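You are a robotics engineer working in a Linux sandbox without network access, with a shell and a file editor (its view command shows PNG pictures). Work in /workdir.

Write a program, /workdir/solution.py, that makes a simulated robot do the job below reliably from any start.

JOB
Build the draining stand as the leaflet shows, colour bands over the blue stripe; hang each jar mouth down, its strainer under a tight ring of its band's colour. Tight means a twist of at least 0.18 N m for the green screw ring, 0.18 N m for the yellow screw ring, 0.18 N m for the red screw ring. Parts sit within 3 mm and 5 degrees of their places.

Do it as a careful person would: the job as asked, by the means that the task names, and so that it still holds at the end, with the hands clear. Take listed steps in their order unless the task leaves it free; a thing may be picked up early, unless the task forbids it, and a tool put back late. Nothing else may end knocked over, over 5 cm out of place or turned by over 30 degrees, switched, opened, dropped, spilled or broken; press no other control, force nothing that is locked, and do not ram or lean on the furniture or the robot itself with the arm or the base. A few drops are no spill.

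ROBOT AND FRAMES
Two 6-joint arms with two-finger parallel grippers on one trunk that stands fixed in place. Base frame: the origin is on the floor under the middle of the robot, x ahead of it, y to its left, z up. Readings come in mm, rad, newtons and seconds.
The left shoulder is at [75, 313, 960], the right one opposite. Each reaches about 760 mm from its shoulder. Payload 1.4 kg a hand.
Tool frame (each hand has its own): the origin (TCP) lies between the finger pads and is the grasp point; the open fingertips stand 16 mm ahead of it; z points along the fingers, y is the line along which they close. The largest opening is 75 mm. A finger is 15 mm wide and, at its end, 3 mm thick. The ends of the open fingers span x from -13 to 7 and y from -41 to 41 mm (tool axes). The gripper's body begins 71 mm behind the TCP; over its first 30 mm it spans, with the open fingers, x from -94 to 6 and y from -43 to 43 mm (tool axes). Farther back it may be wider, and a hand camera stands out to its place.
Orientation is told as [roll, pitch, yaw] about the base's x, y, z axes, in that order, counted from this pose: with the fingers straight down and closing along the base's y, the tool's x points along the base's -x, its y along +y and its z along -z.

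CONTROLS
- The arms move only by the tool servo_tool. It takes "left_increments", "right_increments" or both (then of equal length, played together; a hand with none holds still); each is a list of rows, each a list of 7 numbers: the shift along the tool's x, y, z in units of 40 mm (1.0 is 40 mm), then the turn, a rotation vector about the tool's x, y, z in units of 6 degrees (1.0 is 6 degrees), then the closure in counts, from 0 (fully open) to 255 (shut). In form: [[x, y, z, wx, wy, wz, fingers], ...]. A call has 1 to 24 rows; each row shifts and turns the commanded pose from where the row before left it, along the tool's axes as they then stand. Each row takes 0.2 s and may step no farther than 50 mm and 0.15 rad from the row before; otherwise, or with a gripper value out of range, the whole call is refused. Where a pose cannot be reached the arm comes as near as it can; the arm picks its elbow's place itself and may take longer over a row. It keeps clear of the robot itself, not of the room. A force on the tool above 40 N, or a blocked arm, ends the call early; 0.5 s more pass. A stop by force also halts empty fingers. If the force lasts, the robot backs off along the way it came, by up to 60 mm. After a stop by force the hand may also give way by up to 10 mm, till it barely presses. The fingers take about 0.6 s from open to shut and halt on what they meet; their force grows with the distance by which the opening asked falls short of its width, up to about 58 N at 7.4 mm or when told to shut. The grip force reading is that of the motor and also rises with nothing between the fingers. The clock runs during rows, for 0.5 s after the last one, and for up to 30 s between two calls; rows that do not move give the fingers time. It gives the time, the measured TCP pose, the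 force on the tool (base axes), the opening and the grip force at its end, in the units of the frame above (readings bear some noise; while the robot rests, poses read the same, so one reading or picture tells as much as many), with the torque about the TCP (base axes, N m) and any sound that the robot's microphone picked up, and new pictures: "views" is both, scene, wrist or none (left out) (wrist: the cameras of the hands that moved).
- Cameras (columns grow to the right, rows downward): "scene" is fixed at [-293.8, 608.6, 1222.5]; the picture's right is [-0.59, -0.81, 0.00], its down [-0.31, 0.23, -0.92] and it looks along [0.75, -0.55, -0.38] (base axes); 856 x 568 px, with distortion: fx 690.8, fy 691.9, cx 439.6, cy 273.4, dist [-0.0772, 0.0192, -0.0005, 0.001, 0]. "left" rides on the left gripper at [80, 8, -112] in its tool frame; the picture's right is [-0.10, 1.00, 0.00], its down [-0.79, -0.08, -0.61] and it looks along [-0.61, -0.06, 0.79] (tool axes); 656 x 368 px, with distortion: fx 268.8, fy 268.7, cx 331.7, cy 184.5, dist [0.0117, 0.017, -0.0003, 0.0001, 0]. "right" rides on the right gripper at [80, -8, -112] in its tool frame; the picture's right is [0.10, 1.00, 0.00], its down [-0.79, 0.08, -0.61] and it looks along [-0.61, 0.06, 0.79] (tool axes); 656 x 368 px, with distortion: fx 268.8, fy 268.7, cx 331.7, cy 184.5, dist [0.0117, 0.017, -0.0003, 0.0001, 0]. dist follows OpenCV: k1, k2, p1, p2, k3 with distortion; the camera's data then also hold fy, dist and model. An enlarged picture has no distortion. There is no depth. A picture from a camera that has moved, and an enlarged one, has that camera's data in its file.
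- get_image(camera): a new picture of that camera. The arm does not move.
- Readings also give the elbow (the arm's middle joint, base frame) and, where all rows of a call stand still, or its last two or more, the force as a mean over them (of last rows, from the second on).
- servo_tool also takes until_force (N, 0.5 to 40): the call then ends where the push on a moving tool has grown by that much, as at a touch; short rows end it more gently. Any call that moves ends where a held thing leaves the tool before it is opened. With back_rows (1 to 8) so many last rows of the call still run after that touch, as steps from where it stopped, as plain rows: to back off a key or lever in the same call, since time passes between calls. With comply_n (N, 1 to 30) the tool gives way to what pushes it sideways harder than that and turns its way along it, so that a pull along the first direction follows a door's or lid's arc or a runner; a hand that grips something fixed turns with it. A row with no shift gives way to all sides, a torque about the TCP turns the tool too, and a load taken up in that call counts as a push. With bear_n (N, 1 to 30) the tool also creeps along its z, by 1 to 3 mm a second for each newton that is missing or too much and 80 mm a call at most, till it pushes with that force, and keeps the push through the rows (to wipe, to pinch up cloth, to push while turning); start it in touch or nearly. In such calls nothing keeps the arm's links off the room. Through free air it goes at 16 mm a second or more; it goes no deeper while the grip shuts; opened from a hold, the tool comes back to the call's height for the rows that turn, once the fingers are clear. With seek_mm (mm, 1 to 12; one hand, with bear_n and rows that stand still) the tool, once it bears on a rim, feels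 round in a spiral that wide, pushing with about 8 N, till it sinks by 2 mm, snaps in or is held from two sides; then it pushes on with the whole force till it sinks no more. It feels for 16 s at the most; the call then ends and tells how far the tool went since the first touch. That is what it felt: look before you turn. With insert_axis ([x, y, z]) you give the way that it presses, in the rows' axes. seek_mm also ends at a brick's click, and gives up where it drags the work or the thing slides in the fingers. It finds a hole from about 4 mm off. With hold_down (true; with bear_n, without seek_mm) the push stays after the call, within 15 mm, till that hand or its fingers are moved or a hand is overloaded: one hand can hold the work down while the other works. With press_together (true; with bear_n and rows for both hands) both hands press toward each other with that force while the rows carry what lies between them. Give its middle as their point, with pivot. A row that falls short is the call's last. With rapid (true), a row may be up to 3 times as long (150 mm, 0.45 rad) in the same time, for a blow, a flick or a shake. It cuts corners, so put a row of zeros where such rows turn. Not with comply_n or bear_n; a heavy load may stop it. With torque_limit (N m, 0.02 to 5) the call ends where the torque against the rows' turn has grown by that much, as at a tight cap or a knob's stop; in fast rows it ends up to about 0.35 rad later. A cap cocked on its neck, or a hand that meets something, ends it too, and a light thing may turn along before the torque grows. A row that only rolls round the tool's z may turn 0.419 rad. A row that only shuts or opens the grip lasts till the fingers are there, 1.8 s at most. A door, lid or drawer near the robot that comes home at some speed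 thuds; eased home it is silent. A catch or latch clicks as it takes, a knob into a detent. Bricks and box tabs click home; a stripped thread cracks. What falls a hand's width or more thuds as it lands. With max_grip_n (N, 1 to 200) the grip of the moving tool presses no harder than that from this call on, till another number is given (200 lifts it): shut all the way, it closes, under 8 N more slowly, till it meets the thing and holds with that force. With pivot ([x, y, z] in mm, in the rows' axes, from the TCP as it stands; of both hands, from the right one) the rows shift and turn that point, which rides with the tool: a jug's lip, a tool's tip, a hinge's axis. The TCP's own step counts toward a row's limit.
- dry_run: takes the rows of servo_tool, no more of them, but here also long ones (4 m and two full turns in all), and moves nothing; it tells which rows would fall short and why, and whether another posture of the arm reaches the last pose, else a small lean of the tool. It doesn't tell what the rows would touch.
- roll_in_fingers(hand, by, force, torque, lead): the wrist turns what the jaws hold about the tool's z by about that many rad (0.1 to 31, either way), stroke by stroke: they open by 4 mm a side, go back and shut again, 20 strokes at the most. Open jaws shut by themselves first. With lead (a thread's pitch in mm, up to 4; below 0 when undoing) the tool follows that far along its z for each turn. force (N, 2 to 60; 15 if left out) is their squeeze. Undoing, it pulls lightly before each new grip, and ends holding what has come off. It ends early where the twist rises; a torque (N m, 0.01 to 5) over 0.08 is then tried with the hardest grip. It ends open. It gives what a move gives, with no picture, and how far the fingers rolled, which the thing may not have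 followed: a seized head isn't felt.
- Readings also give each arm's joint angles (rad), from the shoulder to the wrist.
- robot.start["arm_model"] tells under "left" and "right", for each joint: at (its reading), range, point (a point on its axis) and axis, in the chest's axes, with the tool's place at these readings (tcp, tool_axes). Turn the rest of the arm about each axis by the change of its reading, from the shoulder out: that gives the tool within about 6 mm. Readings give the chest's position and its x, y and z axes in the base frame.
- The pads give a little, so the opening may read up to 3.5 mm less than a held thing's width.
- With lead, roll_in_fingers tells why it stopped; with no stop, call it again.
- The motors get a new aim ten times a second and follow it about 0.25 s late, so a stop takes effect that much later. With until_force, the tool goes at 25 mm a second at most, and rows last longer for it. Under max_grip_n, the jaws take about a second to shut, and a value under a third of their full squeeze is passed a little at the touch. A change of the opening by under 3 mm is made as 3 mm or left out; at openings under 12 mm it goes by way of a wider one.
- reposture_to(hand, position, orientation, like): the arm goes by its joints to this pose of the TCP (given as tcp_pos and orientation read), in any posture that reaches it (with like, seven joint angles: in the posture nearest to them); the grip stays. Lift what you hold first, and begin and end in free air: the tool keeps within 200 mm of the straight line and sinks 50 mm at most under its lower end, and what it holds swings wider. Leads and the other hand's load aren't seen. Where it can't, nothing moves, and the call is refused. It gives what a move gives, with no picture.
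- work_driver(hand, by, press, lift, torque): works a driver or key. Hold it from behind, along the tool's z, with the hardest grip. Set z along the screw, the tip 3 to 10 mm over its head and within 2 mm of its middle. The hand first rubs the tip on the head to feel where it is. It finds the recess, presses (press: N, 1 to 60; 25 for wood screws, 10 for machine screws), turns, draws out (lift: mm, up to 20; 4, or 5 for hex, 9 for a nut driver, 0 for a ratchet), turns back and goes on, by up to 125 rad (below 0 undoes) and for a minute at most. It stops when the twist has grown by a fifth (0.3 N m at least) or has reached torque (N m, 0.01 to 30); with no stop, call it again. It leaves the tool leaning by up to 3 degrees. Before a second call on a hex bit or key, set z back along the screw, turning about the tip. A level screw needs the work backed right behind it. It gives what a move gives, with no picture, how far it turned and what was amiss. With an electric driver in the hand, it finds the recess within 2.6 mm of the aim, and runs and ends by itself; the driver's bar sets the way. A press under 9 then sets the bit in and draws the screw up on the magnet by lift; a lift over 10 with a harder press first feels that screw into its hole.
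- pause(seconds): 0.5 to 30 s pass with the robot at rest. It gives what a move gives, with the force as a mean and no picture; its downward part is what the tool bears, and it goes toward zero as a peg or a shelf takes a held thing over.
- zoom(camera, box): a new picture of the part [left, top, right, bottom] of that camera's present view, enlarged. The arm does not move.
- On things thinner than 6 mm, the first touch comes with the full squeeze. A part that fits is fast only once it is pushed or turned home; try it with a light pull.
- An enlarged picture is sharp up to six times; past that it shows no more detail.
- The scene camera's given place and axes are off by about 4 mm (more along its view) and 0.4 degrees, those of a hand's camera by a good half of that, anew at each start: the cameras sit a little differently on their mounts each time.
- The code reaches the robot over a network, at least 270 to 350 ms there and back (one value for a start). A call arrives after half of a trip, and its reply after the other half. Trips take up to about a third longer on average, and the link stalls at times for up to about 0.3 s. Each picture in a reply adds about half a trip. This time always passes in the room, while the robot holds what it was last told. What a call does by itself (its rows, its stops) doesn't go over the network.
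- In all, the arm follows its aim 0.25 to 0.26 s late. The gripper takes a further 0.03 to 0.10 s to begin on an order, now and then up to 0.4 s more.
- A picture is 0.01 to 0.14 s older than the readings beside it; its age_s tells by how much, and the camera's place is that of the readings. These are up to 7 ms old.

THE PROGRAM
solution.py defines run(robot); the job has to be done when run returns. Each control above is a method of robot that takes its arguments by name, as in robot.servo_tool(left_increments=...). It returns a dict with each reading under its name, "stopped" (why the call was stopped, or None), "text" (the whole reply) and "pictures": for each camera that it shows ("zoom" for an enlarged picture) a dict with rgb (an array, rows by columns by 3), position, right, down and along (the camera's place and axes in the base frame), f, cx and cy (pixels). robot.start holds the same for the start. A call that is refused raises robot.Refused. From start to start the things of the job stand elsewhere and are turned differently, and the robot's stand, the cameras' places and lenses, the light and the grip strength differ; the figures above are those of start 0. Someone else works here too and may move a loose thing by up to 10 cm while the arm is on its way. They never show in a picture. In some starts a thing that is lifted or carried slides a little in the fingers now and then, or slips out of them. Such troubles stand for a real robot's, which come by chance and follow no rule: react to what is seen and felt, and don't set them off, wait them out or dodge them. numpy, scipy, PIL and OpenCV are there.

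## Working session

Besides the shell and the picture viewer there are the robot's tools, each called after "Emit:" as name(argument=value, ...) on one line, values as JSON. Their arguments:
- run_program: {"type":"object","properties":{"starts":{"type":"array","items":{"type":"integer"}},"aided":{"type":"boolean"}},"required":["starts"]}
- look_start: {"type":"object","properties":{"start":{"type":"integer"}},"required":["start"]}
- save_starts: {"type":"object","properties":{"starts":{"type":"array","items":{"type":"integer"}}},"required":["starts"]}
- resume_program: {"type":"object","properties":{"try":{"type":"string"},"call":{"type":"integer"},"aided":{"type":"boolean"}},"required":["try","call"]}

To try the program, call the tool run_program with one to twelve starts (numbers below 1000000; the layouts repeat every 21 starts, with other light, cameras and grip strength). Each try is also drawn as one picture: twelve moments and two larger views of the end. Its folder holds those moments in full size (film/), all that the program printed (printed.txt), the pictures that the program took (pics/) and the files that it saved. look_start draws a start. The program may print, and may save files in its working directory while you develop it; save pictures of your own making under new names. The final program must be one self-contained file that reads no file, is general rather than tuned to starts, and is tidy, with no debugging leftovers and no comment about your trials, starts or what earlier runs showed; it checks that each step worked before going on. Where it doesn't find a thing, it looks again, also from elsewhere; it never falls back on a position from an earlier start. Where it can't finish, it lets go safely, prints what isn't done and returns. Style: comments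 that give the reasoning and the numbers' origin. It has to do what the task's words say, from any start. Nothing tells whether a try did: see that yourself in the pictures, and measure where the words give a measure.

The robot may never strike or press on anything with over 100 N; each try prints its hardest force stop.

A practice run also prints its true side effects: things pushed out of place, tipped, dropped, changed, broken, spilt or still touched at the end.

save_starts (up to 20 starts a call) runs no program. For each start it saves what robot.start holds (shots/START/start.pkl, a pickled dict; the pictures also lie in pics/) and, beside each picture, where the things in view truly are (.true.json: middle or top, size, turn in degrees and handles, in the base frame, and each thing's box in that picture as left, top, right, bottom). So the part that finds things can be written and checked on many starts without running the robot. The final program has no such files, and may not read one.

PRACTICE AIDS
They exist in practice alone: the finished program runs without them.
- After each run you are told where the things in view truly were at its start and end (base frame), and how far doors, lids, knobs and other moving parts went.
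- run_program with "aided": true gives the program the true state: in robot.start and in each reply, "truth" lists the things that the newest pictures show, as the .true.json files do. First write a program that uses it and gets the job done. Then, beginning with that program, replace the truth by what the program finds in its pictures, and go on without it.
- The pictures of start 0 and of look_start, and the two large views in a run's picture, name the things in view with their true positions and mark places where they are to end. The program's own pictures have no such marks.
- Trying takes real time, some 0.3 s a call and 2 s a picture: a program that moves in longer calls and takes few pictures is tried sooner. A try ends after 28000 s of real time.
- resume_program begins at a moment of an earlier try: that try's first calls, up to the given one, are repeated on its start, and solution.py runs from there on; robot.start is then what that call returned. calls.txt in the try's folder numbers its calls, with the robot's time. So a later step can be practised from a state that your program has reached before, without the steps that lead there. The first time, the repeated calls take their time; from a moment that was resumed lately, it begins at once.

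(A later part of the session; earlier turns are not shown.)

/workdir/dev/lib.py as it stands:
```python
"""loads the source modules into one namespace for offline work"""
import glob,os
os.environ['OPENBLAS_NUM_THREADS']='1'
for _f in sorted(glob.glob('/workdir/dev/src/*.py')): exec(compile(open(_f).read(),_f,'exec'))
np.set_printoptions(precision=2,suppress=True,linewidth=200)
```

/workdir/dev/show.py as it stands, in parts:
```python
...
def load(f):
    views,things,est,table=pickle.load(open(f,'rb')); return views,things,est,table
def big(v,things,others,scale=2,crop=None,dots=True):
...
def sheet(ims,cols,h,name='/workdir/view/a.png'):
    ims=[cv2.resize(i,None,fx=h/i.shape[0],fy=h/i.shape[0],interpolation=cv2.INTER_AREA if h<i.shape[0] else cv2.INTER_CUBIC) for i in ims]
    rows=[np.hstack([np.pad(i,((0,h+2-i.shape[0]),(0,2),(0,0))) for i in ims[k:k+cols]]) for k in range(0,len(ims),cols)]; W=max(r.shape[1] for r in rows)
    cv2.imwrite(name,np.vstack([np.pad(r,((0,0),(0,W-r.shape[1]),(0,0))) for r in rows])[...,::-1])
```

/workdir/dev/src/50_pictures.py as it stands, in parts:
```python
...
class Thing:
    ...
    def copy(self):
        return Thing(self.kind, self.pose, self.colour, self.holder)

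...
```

```bash
cd /workdir/dev; cat t_j.py show.py t_r.py devrun.py | head -230; ls ../runs/028_start12 | grep -i -E 'r0(7[6-9]|8)|r11|r12|s08' | head -80
```

```text
from show import *
import glob,json,re,os
def truths(n):
    seen={}
    for f in glob.glob(f'/workdir/shots/{n%21}/pics/*.true.json'):
        d=json.load(open(f)); d=d if isinstance(d,list) else d.get('things',d.get('truth'))
        for t in d:
            if 'jar' in t['name'] and t.get('tilt'): seen[tuple(t['centre'])]=t
    return list(seen.values())
def cases():
    for run in sorted(glob.glob('/workdir/runs/02[3-9]_start*')):
        n=int(run.split('start')[1])
        for t in truths(n):
            k=0
            for f in sorted(glob.glob(run+'/[rs]*jar.pkl'),key=lambda f:f[-11:]):
                try: views,things,est,table=load(f)
                except Exception as e: continue
                if os.path.basename(f)[0]=='r':
                    th=things[0]
                    if th.holder or norm(th.pose[:3,3]-t['centre'])>30 or abs(th.pose[2,2])>.99: continue
                    yield f,views,th,est,t; k+=1
                    if k==2: break
if __name__=='__main__':
  for f,views,th,est,t in cases():
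    others=[x for x in est.things if x is not th]
    print(f[14:],len(views),'tilt',t['tilt'],'err',(th.pose[:3,3]-t['centre']).round(),flush=True)
    o=[]
    for d in (-14,0,14):
        for m,x in fit_guess('jar','jade',th.pose@pose(d*UP),views,others):
            o.append((m,norm(x.pose[:3,3]-t['centre']),np.sign(x.pose[:3,2]@th.pose[:3,2]),d))
    print('    ',' '.join('%.2f/%.0f%s(%d)'%(m,e,'+-'[int(s<0)],d) for m,e,s,d in sorted(o,reverse=True)[:9]),flush=True)
from devrun import *
def load(f):
    views,things,est,table=pickle.load(open(f,'rb')); return views,things,est,table
def big(v,things,others,scale=2,crop=None,dots=True):
    im=cv2.resize(v.image,None,fx=scale,fy=scale,interpolation=cv2.INTER_CUBIC); P=[]
    for s in sightings([v],things,others):
        for q,sd in zip(s.locate()[1],s.side):
            P.append(q)
            if dots: cv2.circle(im,tuple((((q+.5)*scale-.5)*16).astype(int)),16,(255,0,255) if sd else (0,255,255),-1,cv2.LINE_AA,4)
    if crop and P:
        P=np.array(P)*scale; a=np.maximum(P.min(0)-crop,0).astype(int); b=(P.max(0)+crop).astype(int); im=im[a[1]:b[1],a[0]:b[0]]
    return im
def sheet(ims,cols,h,name='/workdir/view/a.png'):
    ims=[cv2.resize(i,None,fx=h/i.shape[0],fy=h/i.shape[0],interpolation=cv2.INTER_AREA if h<i.shape[0] else cv2.INTER_CUBIC) for i in ims]
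    rows=[np.hstack([np.pad(i,((0,h+2-i.shape[0]),(0,2),(0,0))) for i in ims[k:k+cols]]) for k in range(0,len(ims),cols)]; W=max(r.shape[1] for r in rows)
    cv2.imwrite(name,np.vstack([np.pad(r,((0,0),(0,W-r.shape[1]),(0,0))) for r in rows])[...,::-1])
from t_j import *
import time
class H(lib.Handler):
    def __init__(s,est): s.estimate=est; s.arms=est.arms
    def trace(s,what,*a): s.a=a
def redo(f):
    views,things,est,table=load(f); th=things[0]; h=H(est); T=th.pose.copy()
    try: r='%.0f'%h.recognise(th,views)
    except Lost: r='LOST'
    return r,h.a[2],difference(T,h.a[1].pose)*SS,len(views),th
if __name__=='__main__':
  n=0; t0=time.time()
  for pat in sys.argv[1:]:
    for f in sorted(glob.glob('/workdir/runs/'+pat+'.pkl')):
        r,m,d,k,th=redo(f); n+=1
        if r=='LOST' or float(r)>7: print(f[14:],'held' if th.holder else '',k,r,'%.2f'%m,d.round(),flush=True)
  print(n,'%.0fs'%(time.time()-t0))
"""development harness: counts calls, traces fits, compares with the truth, saves checkpoints"""
import lib
from lib import *
import pickle,time,sys,traceback
lib.Thing.seat=None; lib.Arm.shyness=0.0
KINDS={'drip dish':'dish','holed bar':'bar','stand leg':'leg','sprouting jar':'jar','mesh strainer':'strainer','draining stand parts board':'board','draining stand leaflet':'leaflet','napkin':'cloth'}
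SS=np.array([1,1,1,1/DEG,1/DEG,1/DEG])
class Abort(BaseException): pass
LIMIT=[1900,85*60]
class Spy:
    def __init__(s,robot,n=0): s.t0=time.time(); s.r=robot; s.n=n; s.start=robot.start; s.Refused=robot.Refused; s.truth=robot.start.get('truth',[]); s.t=0; s.log=open('trace.txt','w',buffering=1)
    def __getattr__(s,k):
        f=getattr(s.r,k)
        def g(**kw):
            if s.n>LIMIT[0] or time.time()-s.t0>LIMIT[1]: raise Abort
            r=f(**kw); s.n+=1
            if r.get('truth'): s.truth=r['truth']
            s.t=r.get('time',s.t)
            o={a:b for a,b in kw.items() if 'increments' not in a}
            for h in HANDS:
                if h+'_increments' in kw or kw.get('hand')==h:
                    R=np.array(kw.get(h+'_increments',[[0]*7]))
                    s.log.write('%d %.0fs %s %s rows %d sum %s grip %d -> p %s w %.1f f %s t %s %s\n'%(s.n,s.t,k,h[0],len(R),(R[:,:6].sum(0)*[40,40,40,6,6,6]).round(1),R[-1,6],r[h+'_tcp_pos'],r[h+'_grip_width'],r.get(h+'_mean force',r[h+'_ft_force']),r[h+'_torque'],o or ''))
            if r.get('stopped') or 'sound' in r or 'short' in r.get('text','') or 'out of reach' in r.get('text','') or 'heard' in r.get('text',''): 
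                m=[l for l in r['text'].split('\n') if not l.startswith(('left_','right_','chest','time','truth'))]; s.log.write('   !! %s\n'%m); open('say.txt','a').write('   !! %d %s\n'%(s.n,m))
            return r
        return g
def overlay(v,things,others):
    im=v.image.copy()
    for s in sightings([v],things,others):
        for q,sd in zip(s.locate()[1],s.side): cv2.circle(im,tuple((q*16).astype(int)),16,(255,0,255) if sd else (0,255,255),-1,cv2.LINE_AA,4)
    return im
def say(w,*a):
    t='[%d %.0fs] '%(w.robot.n,w.robot.t)+' '.join(map(str,a)); w.robot.log.write('# '+t+'\n')
    with open('say.txt','a') as f: f.write(t+'\n')
def fixes(seen):
    o=''
    for f in seen:
        for s in f.seen:
            m=difference(f.thing.seen_from(f.view),f.view.camera@f.pose); u=unit(f.thing.seen_from(f.view)[:3,3]-f.view.camera[:3,3])
            o+='%s:%s %d %.0f%% (%.1f %.1f c%.0f) '%(f.view.stance.arm.hand[0],f.thing.kind[:4],len(s.edges),100*(s.misses()<s.reach/2.5).mean(),norm(cross(m[:3],u)),m[:3]@u,m@f.sureness@m)
    return o
def trace(w,what,*a):
    if what=='recognise':
        thing,trial,merit,views=a; say(w,'recognise',thing.kind,'held' if thing.holder else thing.pose[:3,3].round(),'merit %.2f'%merit,(difference(thing.pose,trial.pose)*SS).round(1))
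        for v in views: cv2.imwrite('r%04d%s%s.jpg'%(w.robot.n,thing.kind[:3],v.stance.arm.hand[0]),overlay(v,[trial],w.besides(thing))[...,::-1])
        keep(w,'r%04d%s'%(w.robot.n,thing.kind[:3]),views,[thing])
    elif what=='measure':
        things,seen,views=a
        say(w,'measure',fixes(seen),'wob',*[(v.stance.wobble*SS).round(1) for v in views])
        for v in views: cv2.imwrite('m%04d%s.jpg'%(w.robot.n,v.stance.arm.hand[0]),overlay(v,things,w.things)[...,::-1])
        keep(w,'m%04d'%w.robot.n,views,things)
    elif what=='seek':
        kind,hint,at,fits,views=a
        say(w,'seek',kind,'%.2f'%hint,at.round(),[(round(float(m),2),p.round()) for m,p in fits])
        for i,v in enumerate(views[-2:]): cv2.imwrite('s%04d%s%d.jpg'%(w.robot.n,kind[:3],i),v.image[...,::-1])
        keep(w,'s%04d%s'%(w.robot.n,kind[:3]),views[-4:],w.things)
    else: say(w,what,*a)
KEEP=True
def keep(w,name,views,things):
    if KEEP:
        maps=[v.maps for v in views]
        for v in views: v.maps={}
        pickle.dump((views,things,w.estimate,w.table),open(name+'.pkl','wb'))
        for v,m in zip(views,maps): v.maps=m
_note=lib.Body.note
def note(w,reply):
    _note(w,reply)
_play=lib.Body.play
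def play(w,aims,**o):
    r=_play(w,aims,**o)
    with open('lag.txt','a') as f:
        for a in aims: f.write(' '.join(map(str,[w.robot.n,HANDS.index(a.hand),*a.aim,*a.angles,*a.force,*a.torque]))+'\n')
    return r
lib.Body.play=play
lib.Handler.trace=trace
def save(w,name):
    d={k:v for k,v in w.__dict__.items() if k not in('robot','reply')}; d['n']=w.robot.n
    pickle.dump(d,open('state_%s.pkl'%name,'wb')); say(w,'saved',name)
def restore(cls,robot,path):
    d=pickle.load(open(path,'rb')); w=cls.__new__(cls); w.robot=Spy(robot,d.pop('n')); w.__dict__.update(d); w.reply=robot.start
    return w
def truth(w,*kinds):
    return [(t['name'][:14],t['centre'],t.get('yaw'),t.get('tilt')) for t in w.robot.truth if any(k in t['name'] for k in kinds)]

def wrap(cls,name,state=False):
    f=getattr(cls,name)
    def g(w,*a,**k):
        say(w,'>>',name,*[getattr(x,'hand',None) or getattr(x,'kind',None) or (x if isinstance(x,(str,Exception)) else '') for x in a])
        if state: save(w,'%04d_%s'%(w.robot.n,name))
        try: return f(w,*a,**k)
        except Exception as e:
            if not getattr(e,'told',0):
                e.told=1; say(w,'XX',name,repr(e)); w.robot.log.write(traceback.format_exc())
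            raise
    g.__name__=name; setattr(cls,name,g)
for n in ('clear_site','hang_jar','inspect','finish','cap_jar','look_closer','start_thread'): wrap(lib.Job,n,n in('hang_jar','clear_site','inspect'))
for n in ('recover','find_again','hunt','views_of'): wrap(lib.Searcher,n)
for n in ('put','pick','draw_in','stow','hand_over','withdraw'): wrap(lib.Handler,n)
_fe=lib.Job.take_stock
def take_stock(w):
    v=_fe(w); say(w,'stock',[(t.kind[:4],t.colour[:3] if t.colour else '',t.pose[:3,3].round().astype(int).tolist()) for t in w.things if t.kind in GRIPS or t.kind=='dish'],w.holes); return v
lib.Job.take_stock=take_stock
def main(robot):
    w=Job(Spy(robot)); t0=time.process_time()
    try: undone=w.work()
    except Abort:
        say(w,'ABORT'); print('ABORT',w.robot.n); return
    except Exception:
        say(w,'CRASH',traceback.format_exc()); print(traceback.format_exc()[-600:]); return
    say(w,'END',undone,'cpu %.0f'%(time.process_time()-t0)); print('END',undone,w.robot.n,'calls')
    verdict(w,robot)
def verdict(w,robot):
    tr=robot.get_image(camera='scene').get('truth')
    if not tr: return
    pickle.dump(tr,open('end_truth.pkl','wb'))
    bar=[t for t in tr if t['name']=='holed bar']; dish=[t for t in tr if t['name']=='drip dish']
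    if bar and dish:
        F=pose(dish[0]['centre'][:2]+[0])@turn(2,dish[0]['yaw']*DEG)
        say(w,'VERDICT',[(t['name'].split()[-1 if 'ring' not in t['name'] else 0],local(F,np.array(t['centre'])).round(1).tolist(),t['tilt']) for t in tr if t['name'].split()[-1] in('bar','leg','jar','strainer','ring')])
def wake(robot,path,n):
    views,things,est,table=pickle.load(open(path,'rb'))
    w=Job.__new__(Job); w.robot=Spy(robot,n); w.reply=robot.start; w.arms=est.arms; w.estimate=est; w.table=table
    w.random=np.random.default_rng(0); w.tight=set(); w.holes={}; w.screwer=None
    return w,things
r0767str.pkl
r0767strl.jpg
r0767strr.jpg
r0791str.pkl
r0791strl.jpg
r0791strr.jpg
r0811str.pkl
r0811strl.jpg
r0811strr.jpg
r0825str.pkl
r0825strr.jpg
r0833str.pkl
r0833strl.jpg
r0833strr.jpg
r0859str.pkl
r0859strl.jpg
r0859strr.jpg
r0882str.pkl
r0882strl.jpg
r0882strr.jpg
r1124str.pkl
r1124strl.jpg
r1124strr.jpg
r1135rin.pkl
r1135rinl.jpg
r1135rinr.jpg
r1150rin.pkl
r1150rinl.jpg
r1159jar.pkl
r1159jarl.jpg
r1159jarr.jpg
r1159rin.pkl
r1159rinl.jpg
r1159rinr.jpg
r1159str.pkl
r1159strl.jpg
r1159strr.jpg
r1244rin.pkl
r1244rinl.jpg
r1244rinr.jpg
r1253rin.pkl
r1253rinr.jpg
r1270rin.pkl
r1270rinr.jpg
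r1284cap.pkl
r1284capr.jpg
r1291cap.pkl
r1291capl.jpg
r1291capr.jpg
s0803str.pkl
s0803str0.jpg
s0803str1.jpg
```

```bash
cd /workdir/dev; cat > t_s.py <<'E'
from t_j import *
run=sys.argv[1]; ims=[]
for n in sys.argv[2:]:
    views,things,est,table=load(glob.glob(f'/workdir/runs/{run}/{n}*.pkl')[0])
    th=things[0]
    for v in views[-2:]:
        im=big(v,[th],[x for x in est.things if x is not th],3,60)
        cv2.putText(im:=im.copy(),n+v.stance.arm.hand[0],(3,14),0,0.5,(255,0,0),1); ims.append(im)
sheet(ims,5,250)
E
python t_s.py 028_start12 r0767 m0770 r0811 m0814 r0825 r0833 m0836 m0840 && echo ok; grep -n -E '^(7[67][0-9]|81[4-9]|82[0-5]|84[0-8]) ' ../runs/028_start12/trace.txt | cut -c1-200
```

```text
ok
739:760 1233s servo_tool r rows 13 sum [ 148.6 -186.2  -92.1   37.7    7.9   60.1] grip 31 -> p [165.3, -446.3, 973.1] w 65.8 f [-0.1, 0.0, 0.7] t [0.05, 0.03, 0.02] 
740:761 1238s servo_tool l rows 18 sum [-225.8 -100.5   -5.7    5.2  -20.3  123.3] grip 71 -> p [350.3, 300.3, 1015.0] w 53.7 f [-1.0, 0.3, -1.7] t [0.03, -0.03, 0.05] 
741:762 1242s servo_tool l rows 17 sum [-444.9  109.   235.4    4.9  -33.3   86. ] grip 71 -> p [290.0, -153.5, 850.3] w 53.7 f [0.9, 1.3, 0.6] t [0.02, 0.05, 0.0] 
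742:763 1244s servo_tool r rows 1 sum [0. 0. 0. 0. 0. 0.] grip 0 -> p [164.8, -446.2, 972.6] w 74.8 f [-0.28, 0.49, -0.36] t [0.01, 0.01, 0.01] 
743:764 1248s servo_tool r rows 15 sum [-15.8 122.8 106.6 -49.5  41.7 -40.6] grip 0 -> p [258.8, -301.6, 907.3] w 74.8 f [0.8, 0.5, 0.7] t [0.02, 0.05, -0.02] 
746:771 1254s servo_tool l rows 3 sum [-0.6 -5.  20.7  4.3 -3.  -3.2] grip 71 -> p [287.2, -156.6, 828.8] w 53.7 f [-0.7, 2.4, -0.5] t [-0.02, 0.0, -0.02] 
747:772 1256s servo_tool l rows 5 sum [  4.2 -11.3  39.    0.2   0.1  -0.5] grip 71 -> p [290.0, -157.7, 788.4] w 53.7 f [-0.6, 0.7, 0.9] t [0.03, -0.02, 0.01] 
748:773 1257s servo_tool l rows 2 sum [-1.1 -1.8  4.7 -0.1  0.2  0.2] grip 71 -> p [290.0, -158.6, 785.2] w 53.7 f [0.5, -0.7, 0.5] t [0.04, 0.0, 0.05] 
749:774 1258s servo_tool l rows 2 sum [-1.1 -0.4 -0.3  0.   0.   0.1] grip 71 -> p [288.5, -157.7, 783.9] w 53.7 f [-0.1, 1.2, 0.1] t [-0.06, 0.04, -0.03] 
750:775 1260s servo_tool l rows 2 sum [-0.   0.7 -0.3  0.   0.   0.1] grip 71 -> p [288.5, -157.7, 783.9] w 53.7 f [1.2, -0.3, 0.0] t [0.03, 0.04, -0.01] 
751:776 1261s servo_tool l rows 2 sum [-0.   0.3 -0.2  0.   0.   0. ] grip 71 -> p [288.5, -157.6, 783.9] w 53.7 f [-0.6, 0.2, -0.5] t [-0.02, 0.04, 0.0] 
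752:777 1262s servo_tool l rows 2 sum [-0.   0.2 -0.1  0.   0.   0. ] grip 71 -> p [289.8, -156.7, 783.4] w 53.7 f [-1.8, 4.6, 0.7] t [-0.02, -0.01, 0.0] 
753:778 1263s servo_tool l rows 2 sum [-0.7  0.4  0.  -0.  -0.   0. ] grip 71 -> p [288.6, -158.1, 784.2] w 53.7 f [0.4, 2.3, 0.3] t [0.0, 0.0, -0.01] 
754:779 1265s servo_tool l rows 1 sum [0. 0. 0. 0. 0. 0.] grip 255 -> p [284.4, -160.9, 788.8] w 12.1 f [-0.85, -0.71, 1.88] t [0.04, 0.03, -0.01] 
799:815 1335s servo_tool r rows 3 sum [-4.8 -4.2 21.1  4.3 -0.8  0.6] grip 71 -> p [279.7, -183.7, 805.2] w 53.7 f [-0.6, -0.4, 0.2] t [0.0, 0.03, 0.01] 
800:816 1337s servo_tool r rows 5 sum [-7.7 -1.5 39.8 -0.1  0.   0.1] grip 71 -> p [283.1, -183.2, 766.3] w 53.7 f [0.2, 0.4, 0.8] t [-0.02, 0.02, -0.01] 
801:817 1338s servo_tool r rows 2 sum [ 0.3 -1.  -0.6 -0.1 -0.  -0. ] grip 71 -> p [280.9, -184.0, 765.5] w 53.7 f [0.1, -0.2, 0.0] t [0.0, 0.02, -0.01] 
802:818 1340s servo_tool r rows 2 sum [-1.2 -0.3  5.5  0.  -0.  -0. ] grip 71 -> p [282.4, -183.6, 761.0] w 53.7 f [-1.3, 0.4, -0.4] t [0.02, -0.01, -0.04] 
803:819 1341s servo_tool r rows 2 sum [ 0.3 -0.5 -0.2  0.   0.1 -0. ] grip 71 -> p [281.6, -183.9, 760.3] w 53.7 f [-0.9, 0.8, 0.3] t [0.01, 0.02, 0.01] 
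804:820 1342s servo_tool r rows 2 sum [-0.1  0.  -0.1  0.   0.   0. ] grip 71 -> p [281.6, -184.0, 760.2] w 53.7 f [0.4, 0.8, 0.4] t [-0.01, 0.01, 0.0] 
805:821 1343s servo_tool r rows 2 sum [-0.   0.1 -0.1 -0.   0.   0. ] grip 71 -> p [281.7, -184.4, 760.2] w 53.7 f [0.2, 0.0, 0.3] t [-0.03, -0.01, 0.02] 
806:822 1345s servo_tool r rows 1 sum [0. 0. 0. 0. 0. 0.] grip 255 -> p [281.7, -184.2, 760.1] w 36.4 f [0.33, 0.48, 0.85] t [-0.03, -0.04, -0.04] 
807:823 1348s servo_tool r rows 9 sum [ 10.4   1.8 -63.8   0.    0.    0. ] grip 255 -> p [280.7, -185.9, 822.1] w 36.4 f [0.9, 0.8, -1.5] t [-0.01, -0.06, -0.04] 
820:841 1380s servo_tool l rows 4 sum [ 1.8  1.2 35.1  0.3 -0.3 -0.3] grip 71 -> p [498.4, 136.9, 1094.0] w 54.1 f [0.9, 0.4, 1.5] t [-0.01, 0.03, -0.01] 
821:842 1381s servo_tool l rows 2 sum [ 0.1 -0.1 -0.1 -0.  -0.   0. ] grip 71 -> p [498.7, 136.8, 1093.4] w 54.1 f [-0.7, 0.6, -0.8] t [0.01, 0.01, -0.02] 
822:843 1382s servo_tool l rows 2 sum [ 0.8 -0.6 -1.   0.1 -0.   0.1] grip 71 -> p [498.6, 136.8, 1093.6] w 54.1 f [-0.8, -0.2, -1.4] t [-0.01, 0.01, 0.04] 
823:844 1384s servo_tool l rows 2 sum [ 0.4 -0.3 -0.5  0.  -0.   0.1] grip 71 -> p [499.6, 138.1, 1092.3] w 54.1 f [-4.3, -0.7, -1.5] t [0.03, 0.0, 0.03] 
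824:845 1385s servo_tool l rows 2 sum [ 1.  -0.2 -0.1  0.  -0.   0. ] grip 71 -> p [498.8, 135.7, 1092.4] w 54.1 f [2.3, 0.8, 0.9] t [-0.04, 0.0, 0.03] 
825:846 1386s servo_tool l rows 2 sum [-1.4 -0.1 -1.2  0.1 -0.1  0.1] grip 71 -> p [498.5, 137.3, 1092.3] w 54.1 f [-1.4, 0.2, -0.9] t [-0.03, -0.02, 0.0] 
826:847 1388s servo_tool l rows 1 sum [0. 0. 0. 0. 0. 0.] grip 255 -> p [498.8, 138.1, 1091.7] w 30.1 f [0.58, 0.39, 0.31] t [0.0, -0.03, 0.03] 
```

View /workdir/view/a.png

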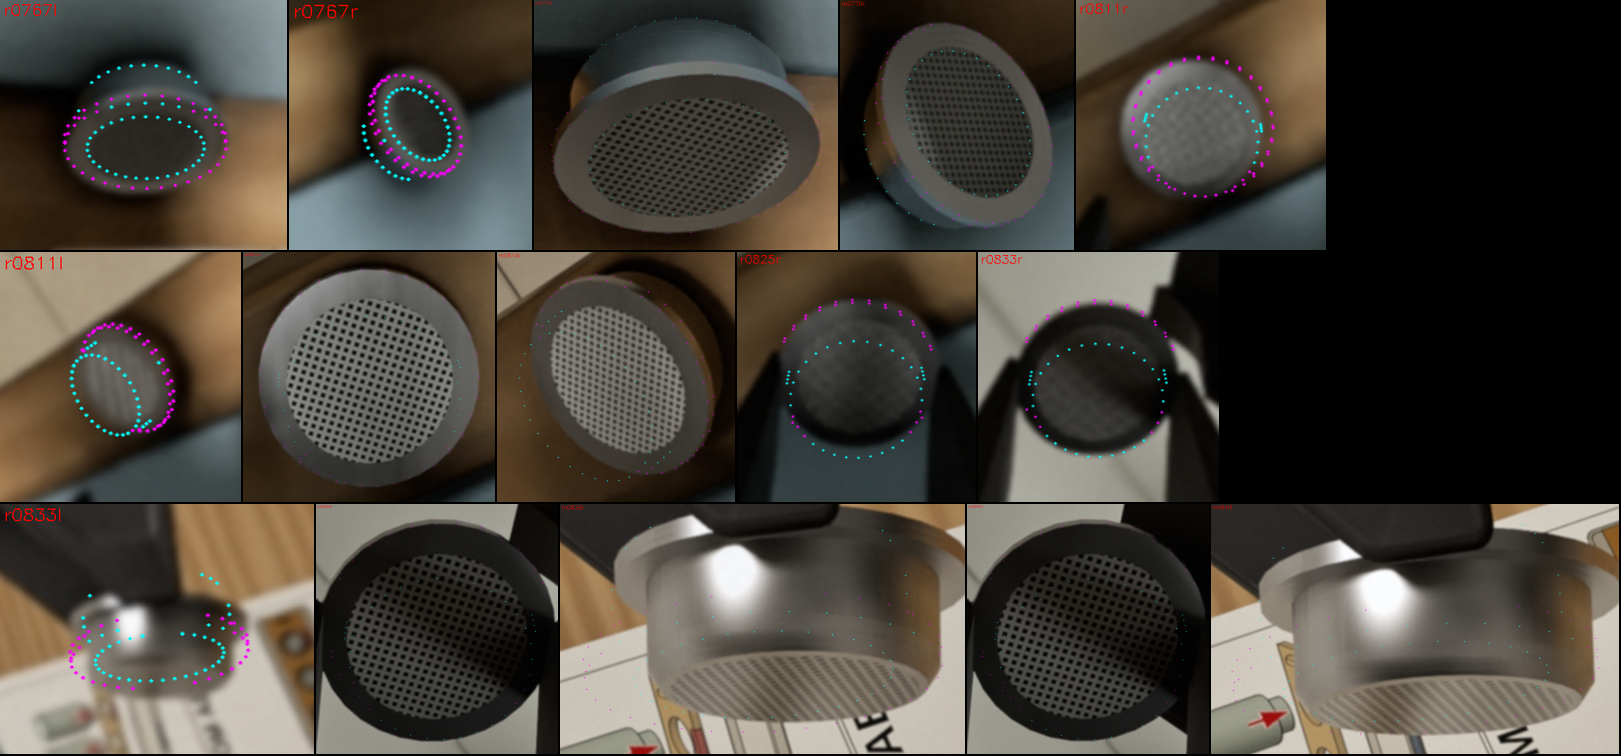

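```bash
cd /workdir/dev/src; cat 70_finding.py
```

```text
# ----------------------------------------------------------------------------------------------------------------
# Finding things. All views vote on where a colour lies over the table; the thing's cross-section is slid over
# these votes, and the best guesses are then fitted to the pictures' edges.
# ----------------------------------------------------------------------------------------------------------------

WHOLE_TABLE = ((170, -700), (930, 760))  # what lies beyond, neither arm can reach
LOOKS = {"board": "blue", "leaflet": "white", "cloth": "white", "dish": "white", "bar": "wood", "leg": "wood",
         "jar": "jade", "strainer": "steel"}
LEVEL, LOOSE = spread(20, 0.2, 0.1, 20), spread(20, 12, 25, 25)  # lying flat on a known top, or anyhow
VIEW_DOUBT = spread(0.7, 0.7, 0.3, 0.3)  # what a single view may be off by


def ground(things, points):
    """Height of the table, board or dish floor under the points."""
    height = np.full(np.shape(points)[:-1], TABLE)
    for thing in things:
        if thing.kind in ("board", "dish"):
            inside = (np.abs((points[..., :2] - thing.pose[:2, 3]) @ thing.pose[:2, :2]) < thing.shape.corners.max(0)[:2])
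            height = np.where(inside.all(-1), TABLE + (BOARD if thing.kind == "board" else DISH_FLOOR), height)
    return height


def votes(views, colour, points, screens=()):
    """The share of the views that see the colour at each point, other than on the screens. Near views count most."""
    yes, seen = 0, 0.05
    for view in views:
        pixels = view.project(points)
        weight = view.within(pixels) * np.minimum(1, 400 / norm(points - view.camera[:3, 3])) ** 2
        yes, seen = yes + weight * view.sample(pixels, colour, screens), seen + weight * view.sample(pixels, "lit")
    return (yes / seen).astype(np.float32)


def table_top(views):
    """The table's outline: the least rectangle round all that shows its colour."""
    xs, ys = np.arange(100, 1150, 8.0), np.arange(-900, 1000, 8.0)
    points = np.stack(np.broadcast_arrays(xs[:, None], ys, TABLE), -1)
    bare = np.maximum(votes(views, "table", points), votes(views, "blue", points + BOARD * UP)) > 0.6
    _, labels, stats, _ = cv2.connectedComponentsWithStats(cv2.morphologyEx(bare.astype(np.uint8), cv2.MORPH_OPEN,
                                                                            np.ones((4, 4))))
    bare &= (labels > 0) & (stats[labels, cv2.CC_STAT_AREA] > 300)
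    corners = cv2.boxPoints(cv2.minAreaRect(points[bare][:, :2].astype(np.float32)))
    return Convex([(x, y, z) for x, y in corners for z in (-1e4, 1e4)])


def lookalikes(colour, things):
    """Those of the things on the table that could be mistaken for one of this colour."""
    colours = set(colour.replace("steel", "steel white").split())
    return [thing for thing in things if thing.colour and not thing.holder and colours & set(thing.colour.split())]


def guesses(kind, colour, views, table, things, area, count, rests=None):
    """Up to count poses for each way of lying, as (score, pose), best first."""
    shape = SHAPES[kind]
    cell = np.clip(shape.radius / 12, 3, 10)
    border = shape.radius + 4 * cell
    xs, ys = (np.arange(a - border, b + border, cell) for a, b in zip(*area))
    flat = np.stack(np.broadcast_arrays(xs[:, None], ys, 0.0), -1)
    floor = ground([] if kind in ("board", "dish", "leaflet") else things, flat)
    on_table = table.distance(flat) < (-30 if colour == "steel" else 0)  # the grey floor beyond the edge is much like steel
    steps = cell * np.arange(-int(border / cell), int(border / cell) + 1)
    screens = lookalikes(colour, things)
    found = []
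    for rest in rests or shape.rests:
        level = flat + (floor + rest.level)[..., None] * UP
        share = votes(views, colour, level, screens) * on_table
        patch = np.stack(np.broadcast_arrays(steps[:, None], steps, rest.level), -1)
        spins = np.arange(0, rest.period + 1e-6, max(4 * DEG, 1.5 * cell / shape.radius))
        scores = []
        for spin in spins:
            section = local(turn(2, spin) @ rest.pose, patch)
            inside = np.any([body.distance(section) < 0.2 for body in shape.coloured], 0).astype(np.float32)
            rim = cv2.dilate(inside, cv2.getStructuringElement(cv2.MORPH_ELLIPSE, (7, 7))) - inside
            scores.append(cv2.filter2D(share, -1, inside / inside.sum() - 0.7 * rim / rim.sum()))
        score, best_spin = np.max(scores, 0), spins[np.argmax(scores, 0)]
        score[((flat[..., :2] < area[0]) | (flat[..., :2] > area[1])).any(-1) | ~on_table] = 0
        for other in things:
            if other.holder is None:
                score[other.distance(level) < 2] = 0
        for _ in range(count):
            at = np.unravel_index(score.argmax(), score.shape)
            if score[at] > 0.1:
                found.append((score[at], pose(flat[at] + floor[at] * UP) @ turn(2, best_spin[at]) @ rest.pose))
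            score[norm(flat - flat[at]) < 0.9 * shape.radius] = 0
    return sorted(found, key=lambda guess: -guess[0])


def refine(thing, views, others, uncertainty, rounds):
    """Fits one thing to the views, which stay as they are."""
    start, seen = thing.pose, []
    for seen in searches(views, [thing], others, rounds):
        for share in (1 / 2, 1 / 3):
            H = np.diag(uncertainty ** -2.0)
            pull = -H @ difference(start, thing.pose)
            for sighting in seen:
                (H6, pull6), axes = sighting.equations(share, VIEW_DOUBT), sighting.axes()
                H, pull = H + axes.T @ H6 @ axes, pull + axes.T @ pull6
            thing.pose = nudged(thing.pose, np.linalg.solve(H, pull))
    return seen


def sweep(thing, views, others, uncertainty):
    """Tries thousands of poses round the thing's, and keeps the one whose edges, all together, lie on the sharpest
    steps. Edge by edge, a fit would slip onto a neighbouring one, as on the dish's narrow rim."""
    seen = [sighting.steps(uncertainty) for sighting in sightings(views, [thing], others)]
    if seen:
        sharpness, rows = (np.vstack(part) for part in zip(*seen))
        last, best, random = sharpness.shape[1] - 1, np.zeros(6), np.random.default_rng(0)
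        for share in (1, 0.6, 0.35, 0.2, 0.1):
            changes = best + share * uncertainty * random.normal(size=(1000, 6))
            places = np.clip((changes @ rows.T + last / 2).round().astype(int), 0, last)
            score = cv2.GaussianBlur(sharpness, (9, 1), 1.5 * share)[np.arange(len(rows)), places].mean(1)
            best = changes[(score - 0.004 * norm(changes / uncertainty) ** 2).argmax()]
        thing.pose = nudged(thing.pose, best)


class Fix:
    """Where one view by itself puts a thing. It takes a sighting's place in the joint estimate."""

    def __init__(self, sighting, others, uncertainty):
        self.view, self.thing, self.axes = sighting.view, sighting.thing, sighting.axes
        trial, others = self.thing.copy(), [other for other in others if other is not self.thing]
        sweep(trial, [self.view], others, uncertainty)
        self.seen = refine(trial, [self.view], others, uncertainty, [(1, False), (0.6, False)])
        self.sureness = sum((seen.equations(1 / 3, MODEL_DOUBT)[0] for seen in self.seen), np.zeros((6, 6)))
        self.pose = inverse(self.view.camera) @ trial.seen_from(self.view)

    def equations(self, *_):
        """A fix that is more than five times its own error from what all else says counts less and less."""
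        miss = difference(self.thing.seen_from(self.view), self.view.camera @ self.pose)
        H = self.sureness / (1 + miss @ self.sureness @ miss / 25)
        return H, H @ miss


def agreement(seen):
    """How well the pictures bear a pose out, from 0 to 1: half by the colour along its outline, half by its edges.
    Steel that is in a hand mirrors the black fingers, so there only the edges count."""
    contrast = np.concatenate([np.zeros(3)] + [s.contrast() for s in seen])
    hits = np.concatenate([np.zeros(3)] + [s.misses() < s.reach / 2.5 for s in seen])
    if seen and seen[0].thing.holder and seen[0].thing.colour == "steel":
        return hits.mean()
    return (contrast.mean() + hits.mean()) / 2


def best_views(thing, views, others, count):
    """The views that show the most of the thing from the nearest."""
    seen = sightings(views, [thing], others)
    worth = [len(s.edges) * np.median(norm(s.locate()[3])) for s in seen]
    return [seen[i].view for i in np.argsort(worth)[::-1][:count]]


def laid_flat(thing, things):
    """The thing's pose set exactly on the top under it or in its seat, if it lies nearly so; else None."""
    floor = ground([other for other in things if other is not thing], thing.pose[:3, 3])
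    ways = [(shifted(rest.pose, floor * UP), thing.shape.round and rest.period) for rest in thing.shape.rests]
    if thing.base and thing.seat is not None:
        ways = [(thing.base.pose @ thing.seat, False)]
    for T, can_roll in ways:
        up = unit(UP - thing.pose[:3, 2] * thing.pose[2, 2]) if can_roll else thing.pose[:3, :3] @ T[2, :3]
        rise = T[2, 3] - thing.pose[2, 3]
        if angle_between(up, UP) < 5 * DEG and abs(rise) < 2.5:
            return nudged(thing.pose, np.r_[0, 0, rise, cross(up, UP)])
    return None


def colour_rounds(shape):
    reach = max(10, shape.radius / 5)
    return [(reach, True)] * 2 + [(reach / 2, True), (reach / 3, True), (3, False), (1.5, False)]


def sunk(thing, things):
    """How deep a small part would lie inside a board or the dish, beyond the 3 mm that its place may be off by."""
    corners = carry(thing.place(), thing.shape.corners)
    depths = [-other.distance(corners).min() - 3 for other in things if other.kind in ("board", "dish")]
    return max(depths + [0]) if thing.shape.round else 0


def ways_to_lie(kind, T, things):
    """Level poses and leaning ones that a part may truly have if its cross-section suggests T."""
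    def propped(start, uphill, lift, lean):
        return nudged(start, np.r_[lift * UP, cross(uphill, UP) * lean * DEG])

    # A cross-section hardly tells a lying part's two ends apart, nor a board's length from its width.
    lying = abs(T[2, 2]) < 0.5
    spins = (0, 90) if kind == "board" else (0, 180) if lying else (0,)
    level, leaning = [nudged(T, np.r_[0, 0, 0, 0, 0, spin * DEG]) for spin in spins], []
    rim = circle(SHAPES[kind].radius, 0, 16)[:, :3]
    steps = ground(things, T[:3, 3] + rim) - ground(things, T[:3, 3])
    if lying and "jar" in kind:  # each of its many rims may be taken for the next one, and either end may be propped up
        leaning = [propped(start, end * start[:3, 2], 16, 24) for start in level for end in (-1, 1)]
        level = [start @ pose(slide * UP) for start in level for slide in (0, -14, 14)]
    elif kind in ("ring", "strainer") and np.ptp(steps):  # at a board's edge it may lie on it, beside it or across it
        leaning = [propped(start, unit(steps @ rim), steps.max() - 2, lean) for start in level for lean in (24, 50)]
        level = [shifted(start, step * UP) for start in level for step in np.unique(steps)]
    return level, leaning


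def fit_guess(kind, colour, T, views, things):
    """The ways to fit a guess to the views, as (agreement, thing)."""
    near, rounds = best_views(Thing(kind, T, colour), views, things, 6), colour_rounds(SHAPES[kind])

    def fit(start, flat):
        """The usual way of lying wins a close call, and lying flat wins over leaning on something."""
        thing = Thing(kind, start, colour)
        seen = refine(thing, near, things, LEVEL if flat else LOOSE, rounds if flat else rounds[:2] + rounds)
        return agreement(seen) + 0.05 * (T[2, 2] > 0.999) - 0.06 * (not flat) - 0.08 * sunk(thing, things), thing

    level, leaning = ways_to_lie(kind, T, things)
    fits = [fit(start, True) for start in level]
    leaning += [thing.pose for merit, thing in fits if thing.shape.round and merit > 0.12]
    return fits + [fit(start, False) for start in leaning]


def find(kind, colour, views, table, things, area=WHOLE_TABLE, count=1, rests=None):
    """Up to count things of a kind that are not among the known ones, as (agreement, thing), best first."""
    options = guesses(kind, colour, views, table, things, area, count + 1, rests)
    if kind == "cloth":  # it has no edges to fit
        return [(1.0, Thing(kind, T, colour)) for _, T in options[:1]]
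    fits = [fit for score, T in options if score > 0.4 * options[:count][-1][0]
            for fit in fit_guess(kind, colour, T, views, things)]
    found, taken = [], lookalikes(colour, things)
    for merit, thing in sorted(fits, key=lambda fit: -fit[0]):
        if all(other.distance(thing.pose[:3, 3]) > 0 and norm(other.pose[:3, 3] - thing.pose[:3, 3]) > 28 for other in taken):
            found.append((merit, thing))
            taken.append(thing)
    return found[:count]


def uncertainty_of(thing, things):
    """Sets a thing exactly on the top under it if it lies nearly so, and tells how sure its pose then is."""
    flat = laid_flat(thing, things)
    if flat is None:
        return spread(5, 3, 6, 6)
    thing.pose = flat
    return spread(5, 0.15, 0.05, 5)


PARTS = [("board", None, 2), ("dish", None, 1), ("bar", None, 1), *[("ring", colour, 1) for colour in BANDS],
         ("leg", None, 2), ("leaflet", None, 1), ("cloth", None, 1), ("jar", None, 3), ("strainer", None, 3)]
SURE = 0.5  # the agreement from which a small part needs no closer look


def convincing(merit, thing):
    """Chance fits stay under about 0.25 and true ones pass 0.45. But a jar is so faint that it may get only 0.32, and
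    so may a board, whose edges hide behind what lies on it; nothing else is like a board, though."""
    return merit > {"jar": 0.29, "board": 0.2}.get(thing.kind, 0.38)


def first_estimate(arms, views):
    """Calibrates both arms and finds all the parts, from views that are still some degrees off."""
    table, rough = table_top(views), Estimate(arms)
    for kind, colour, _ in PARTS:
        if kind in ("dish", "bar", "board", "ring"):
            colour = colour or LOOKS[kind]
            options = guesses(kind, colour, views, table, [], WHOLE_TABLE, 1, SHAPES[kind].rests[:1])
            if options:
                rough.add(Thing(kind, options[0][1], colour), spread(25, 6 if kind in ("bar", "ring") else 0.1, 0.1, 10))
    rough.adjust(views, searches(views, rough.things, rough.things, [(r, True) for r in (60, 45, 34, 25, 18, 13, 10, 7, 5, 4)]))
    for _ in range(2):
        table, estimate = table_top(views), Estimate(arms)
        add_missing(estimate, views, table, PARTS[:7])
        rounds = [(10, True), (7, True), (5, True), (4, False), (2.5, False), (1.5, False)]
        estimate.adjust(views, searches(views, estimate.things, estimate.things, rounds))
    add_missing(estimate, views, table, PARTS)
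    estimate.adjust(views, searches(views, estimate.things, estimate.things, [(3, False), (2, False), (1.5, False)]))
    return estimate, table


def add_missing(estimate, views, table, parts):
    for kind, colour, count in parts:
        colour = colour or LOOKS[kind]
        missing = count - sum(thing.colour == colour for thing in estimate.all(kind))
        rests = SHAPES[kind].rests[:None if SHAPES[kind].round else 1]  # legs and bar come in their holders
        for merit, thing in find(kind, colour, views, table, estimate.things, WHOLE_TABLE, missing, rests) if missing else ():
            thing.merit = merit
            if merit > SURE if thing.shape.round else convincing(merit, thing):
                estimate.add(thing, uncertainty_of(thing, estimate.things))


def face_stripe(dish, views):
    """Turns the dish's frame so that its stripe, a dark patch 60 mm long on one outer wall, lies toward -y."""
    evidence = 0
    for side, view in itertools.product((-1, 1), views):
        wall = carry(dish.pose, np.array([(x, side * 54.0, 7) for x in (-20, 0, 20, -60, -45, 45, 60)]))
        pixels, toward = view.project(wall), unit(view.camera[:3, 3] - wall[1])
        if side * dish.pose[:3, 1] @ toward > 0.3 and view.within(pixels).all() and not view.hands_hide(wall).any():
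            brightness = tints(view.sample(pixels[None]))[0, :, 0]
            evidence -= side * np.clip(np.median(brightness[3:]) - np.median(brightness[:3]) - 0.3, -0.2, 0.6)
    if evidence < 0:
        dish.pose = dish.pose @ turn(2, np.pi)


def read_bands(bar, views):
    """Turns the bar's frame so that its bands lie toward -y, and tells the place of each colour's hole along it."""
    patch = np.c_[tuple(grid((-7, 0, 7), (-35.5, -33), (BAR_HALF,)))]
    points = np.stack([patch + x * X for x in HOLES])
    readings = []
    for T in (bar.pose, bar.pose @ turn(2, np.pi)):
        shares = {colour: votes(views, colour, carry(T, points)).mean(-1) for colour in BANDS}
        for order in itertools.permutations(BANDS):
            readings.append((sum(shares[colour][i] for i, colour in enumerate(order)), T, order))
    _, bar.pose, order = max(readings, key=lambda reading: reading[0])
    return dict(zip(order, HOLES))
```

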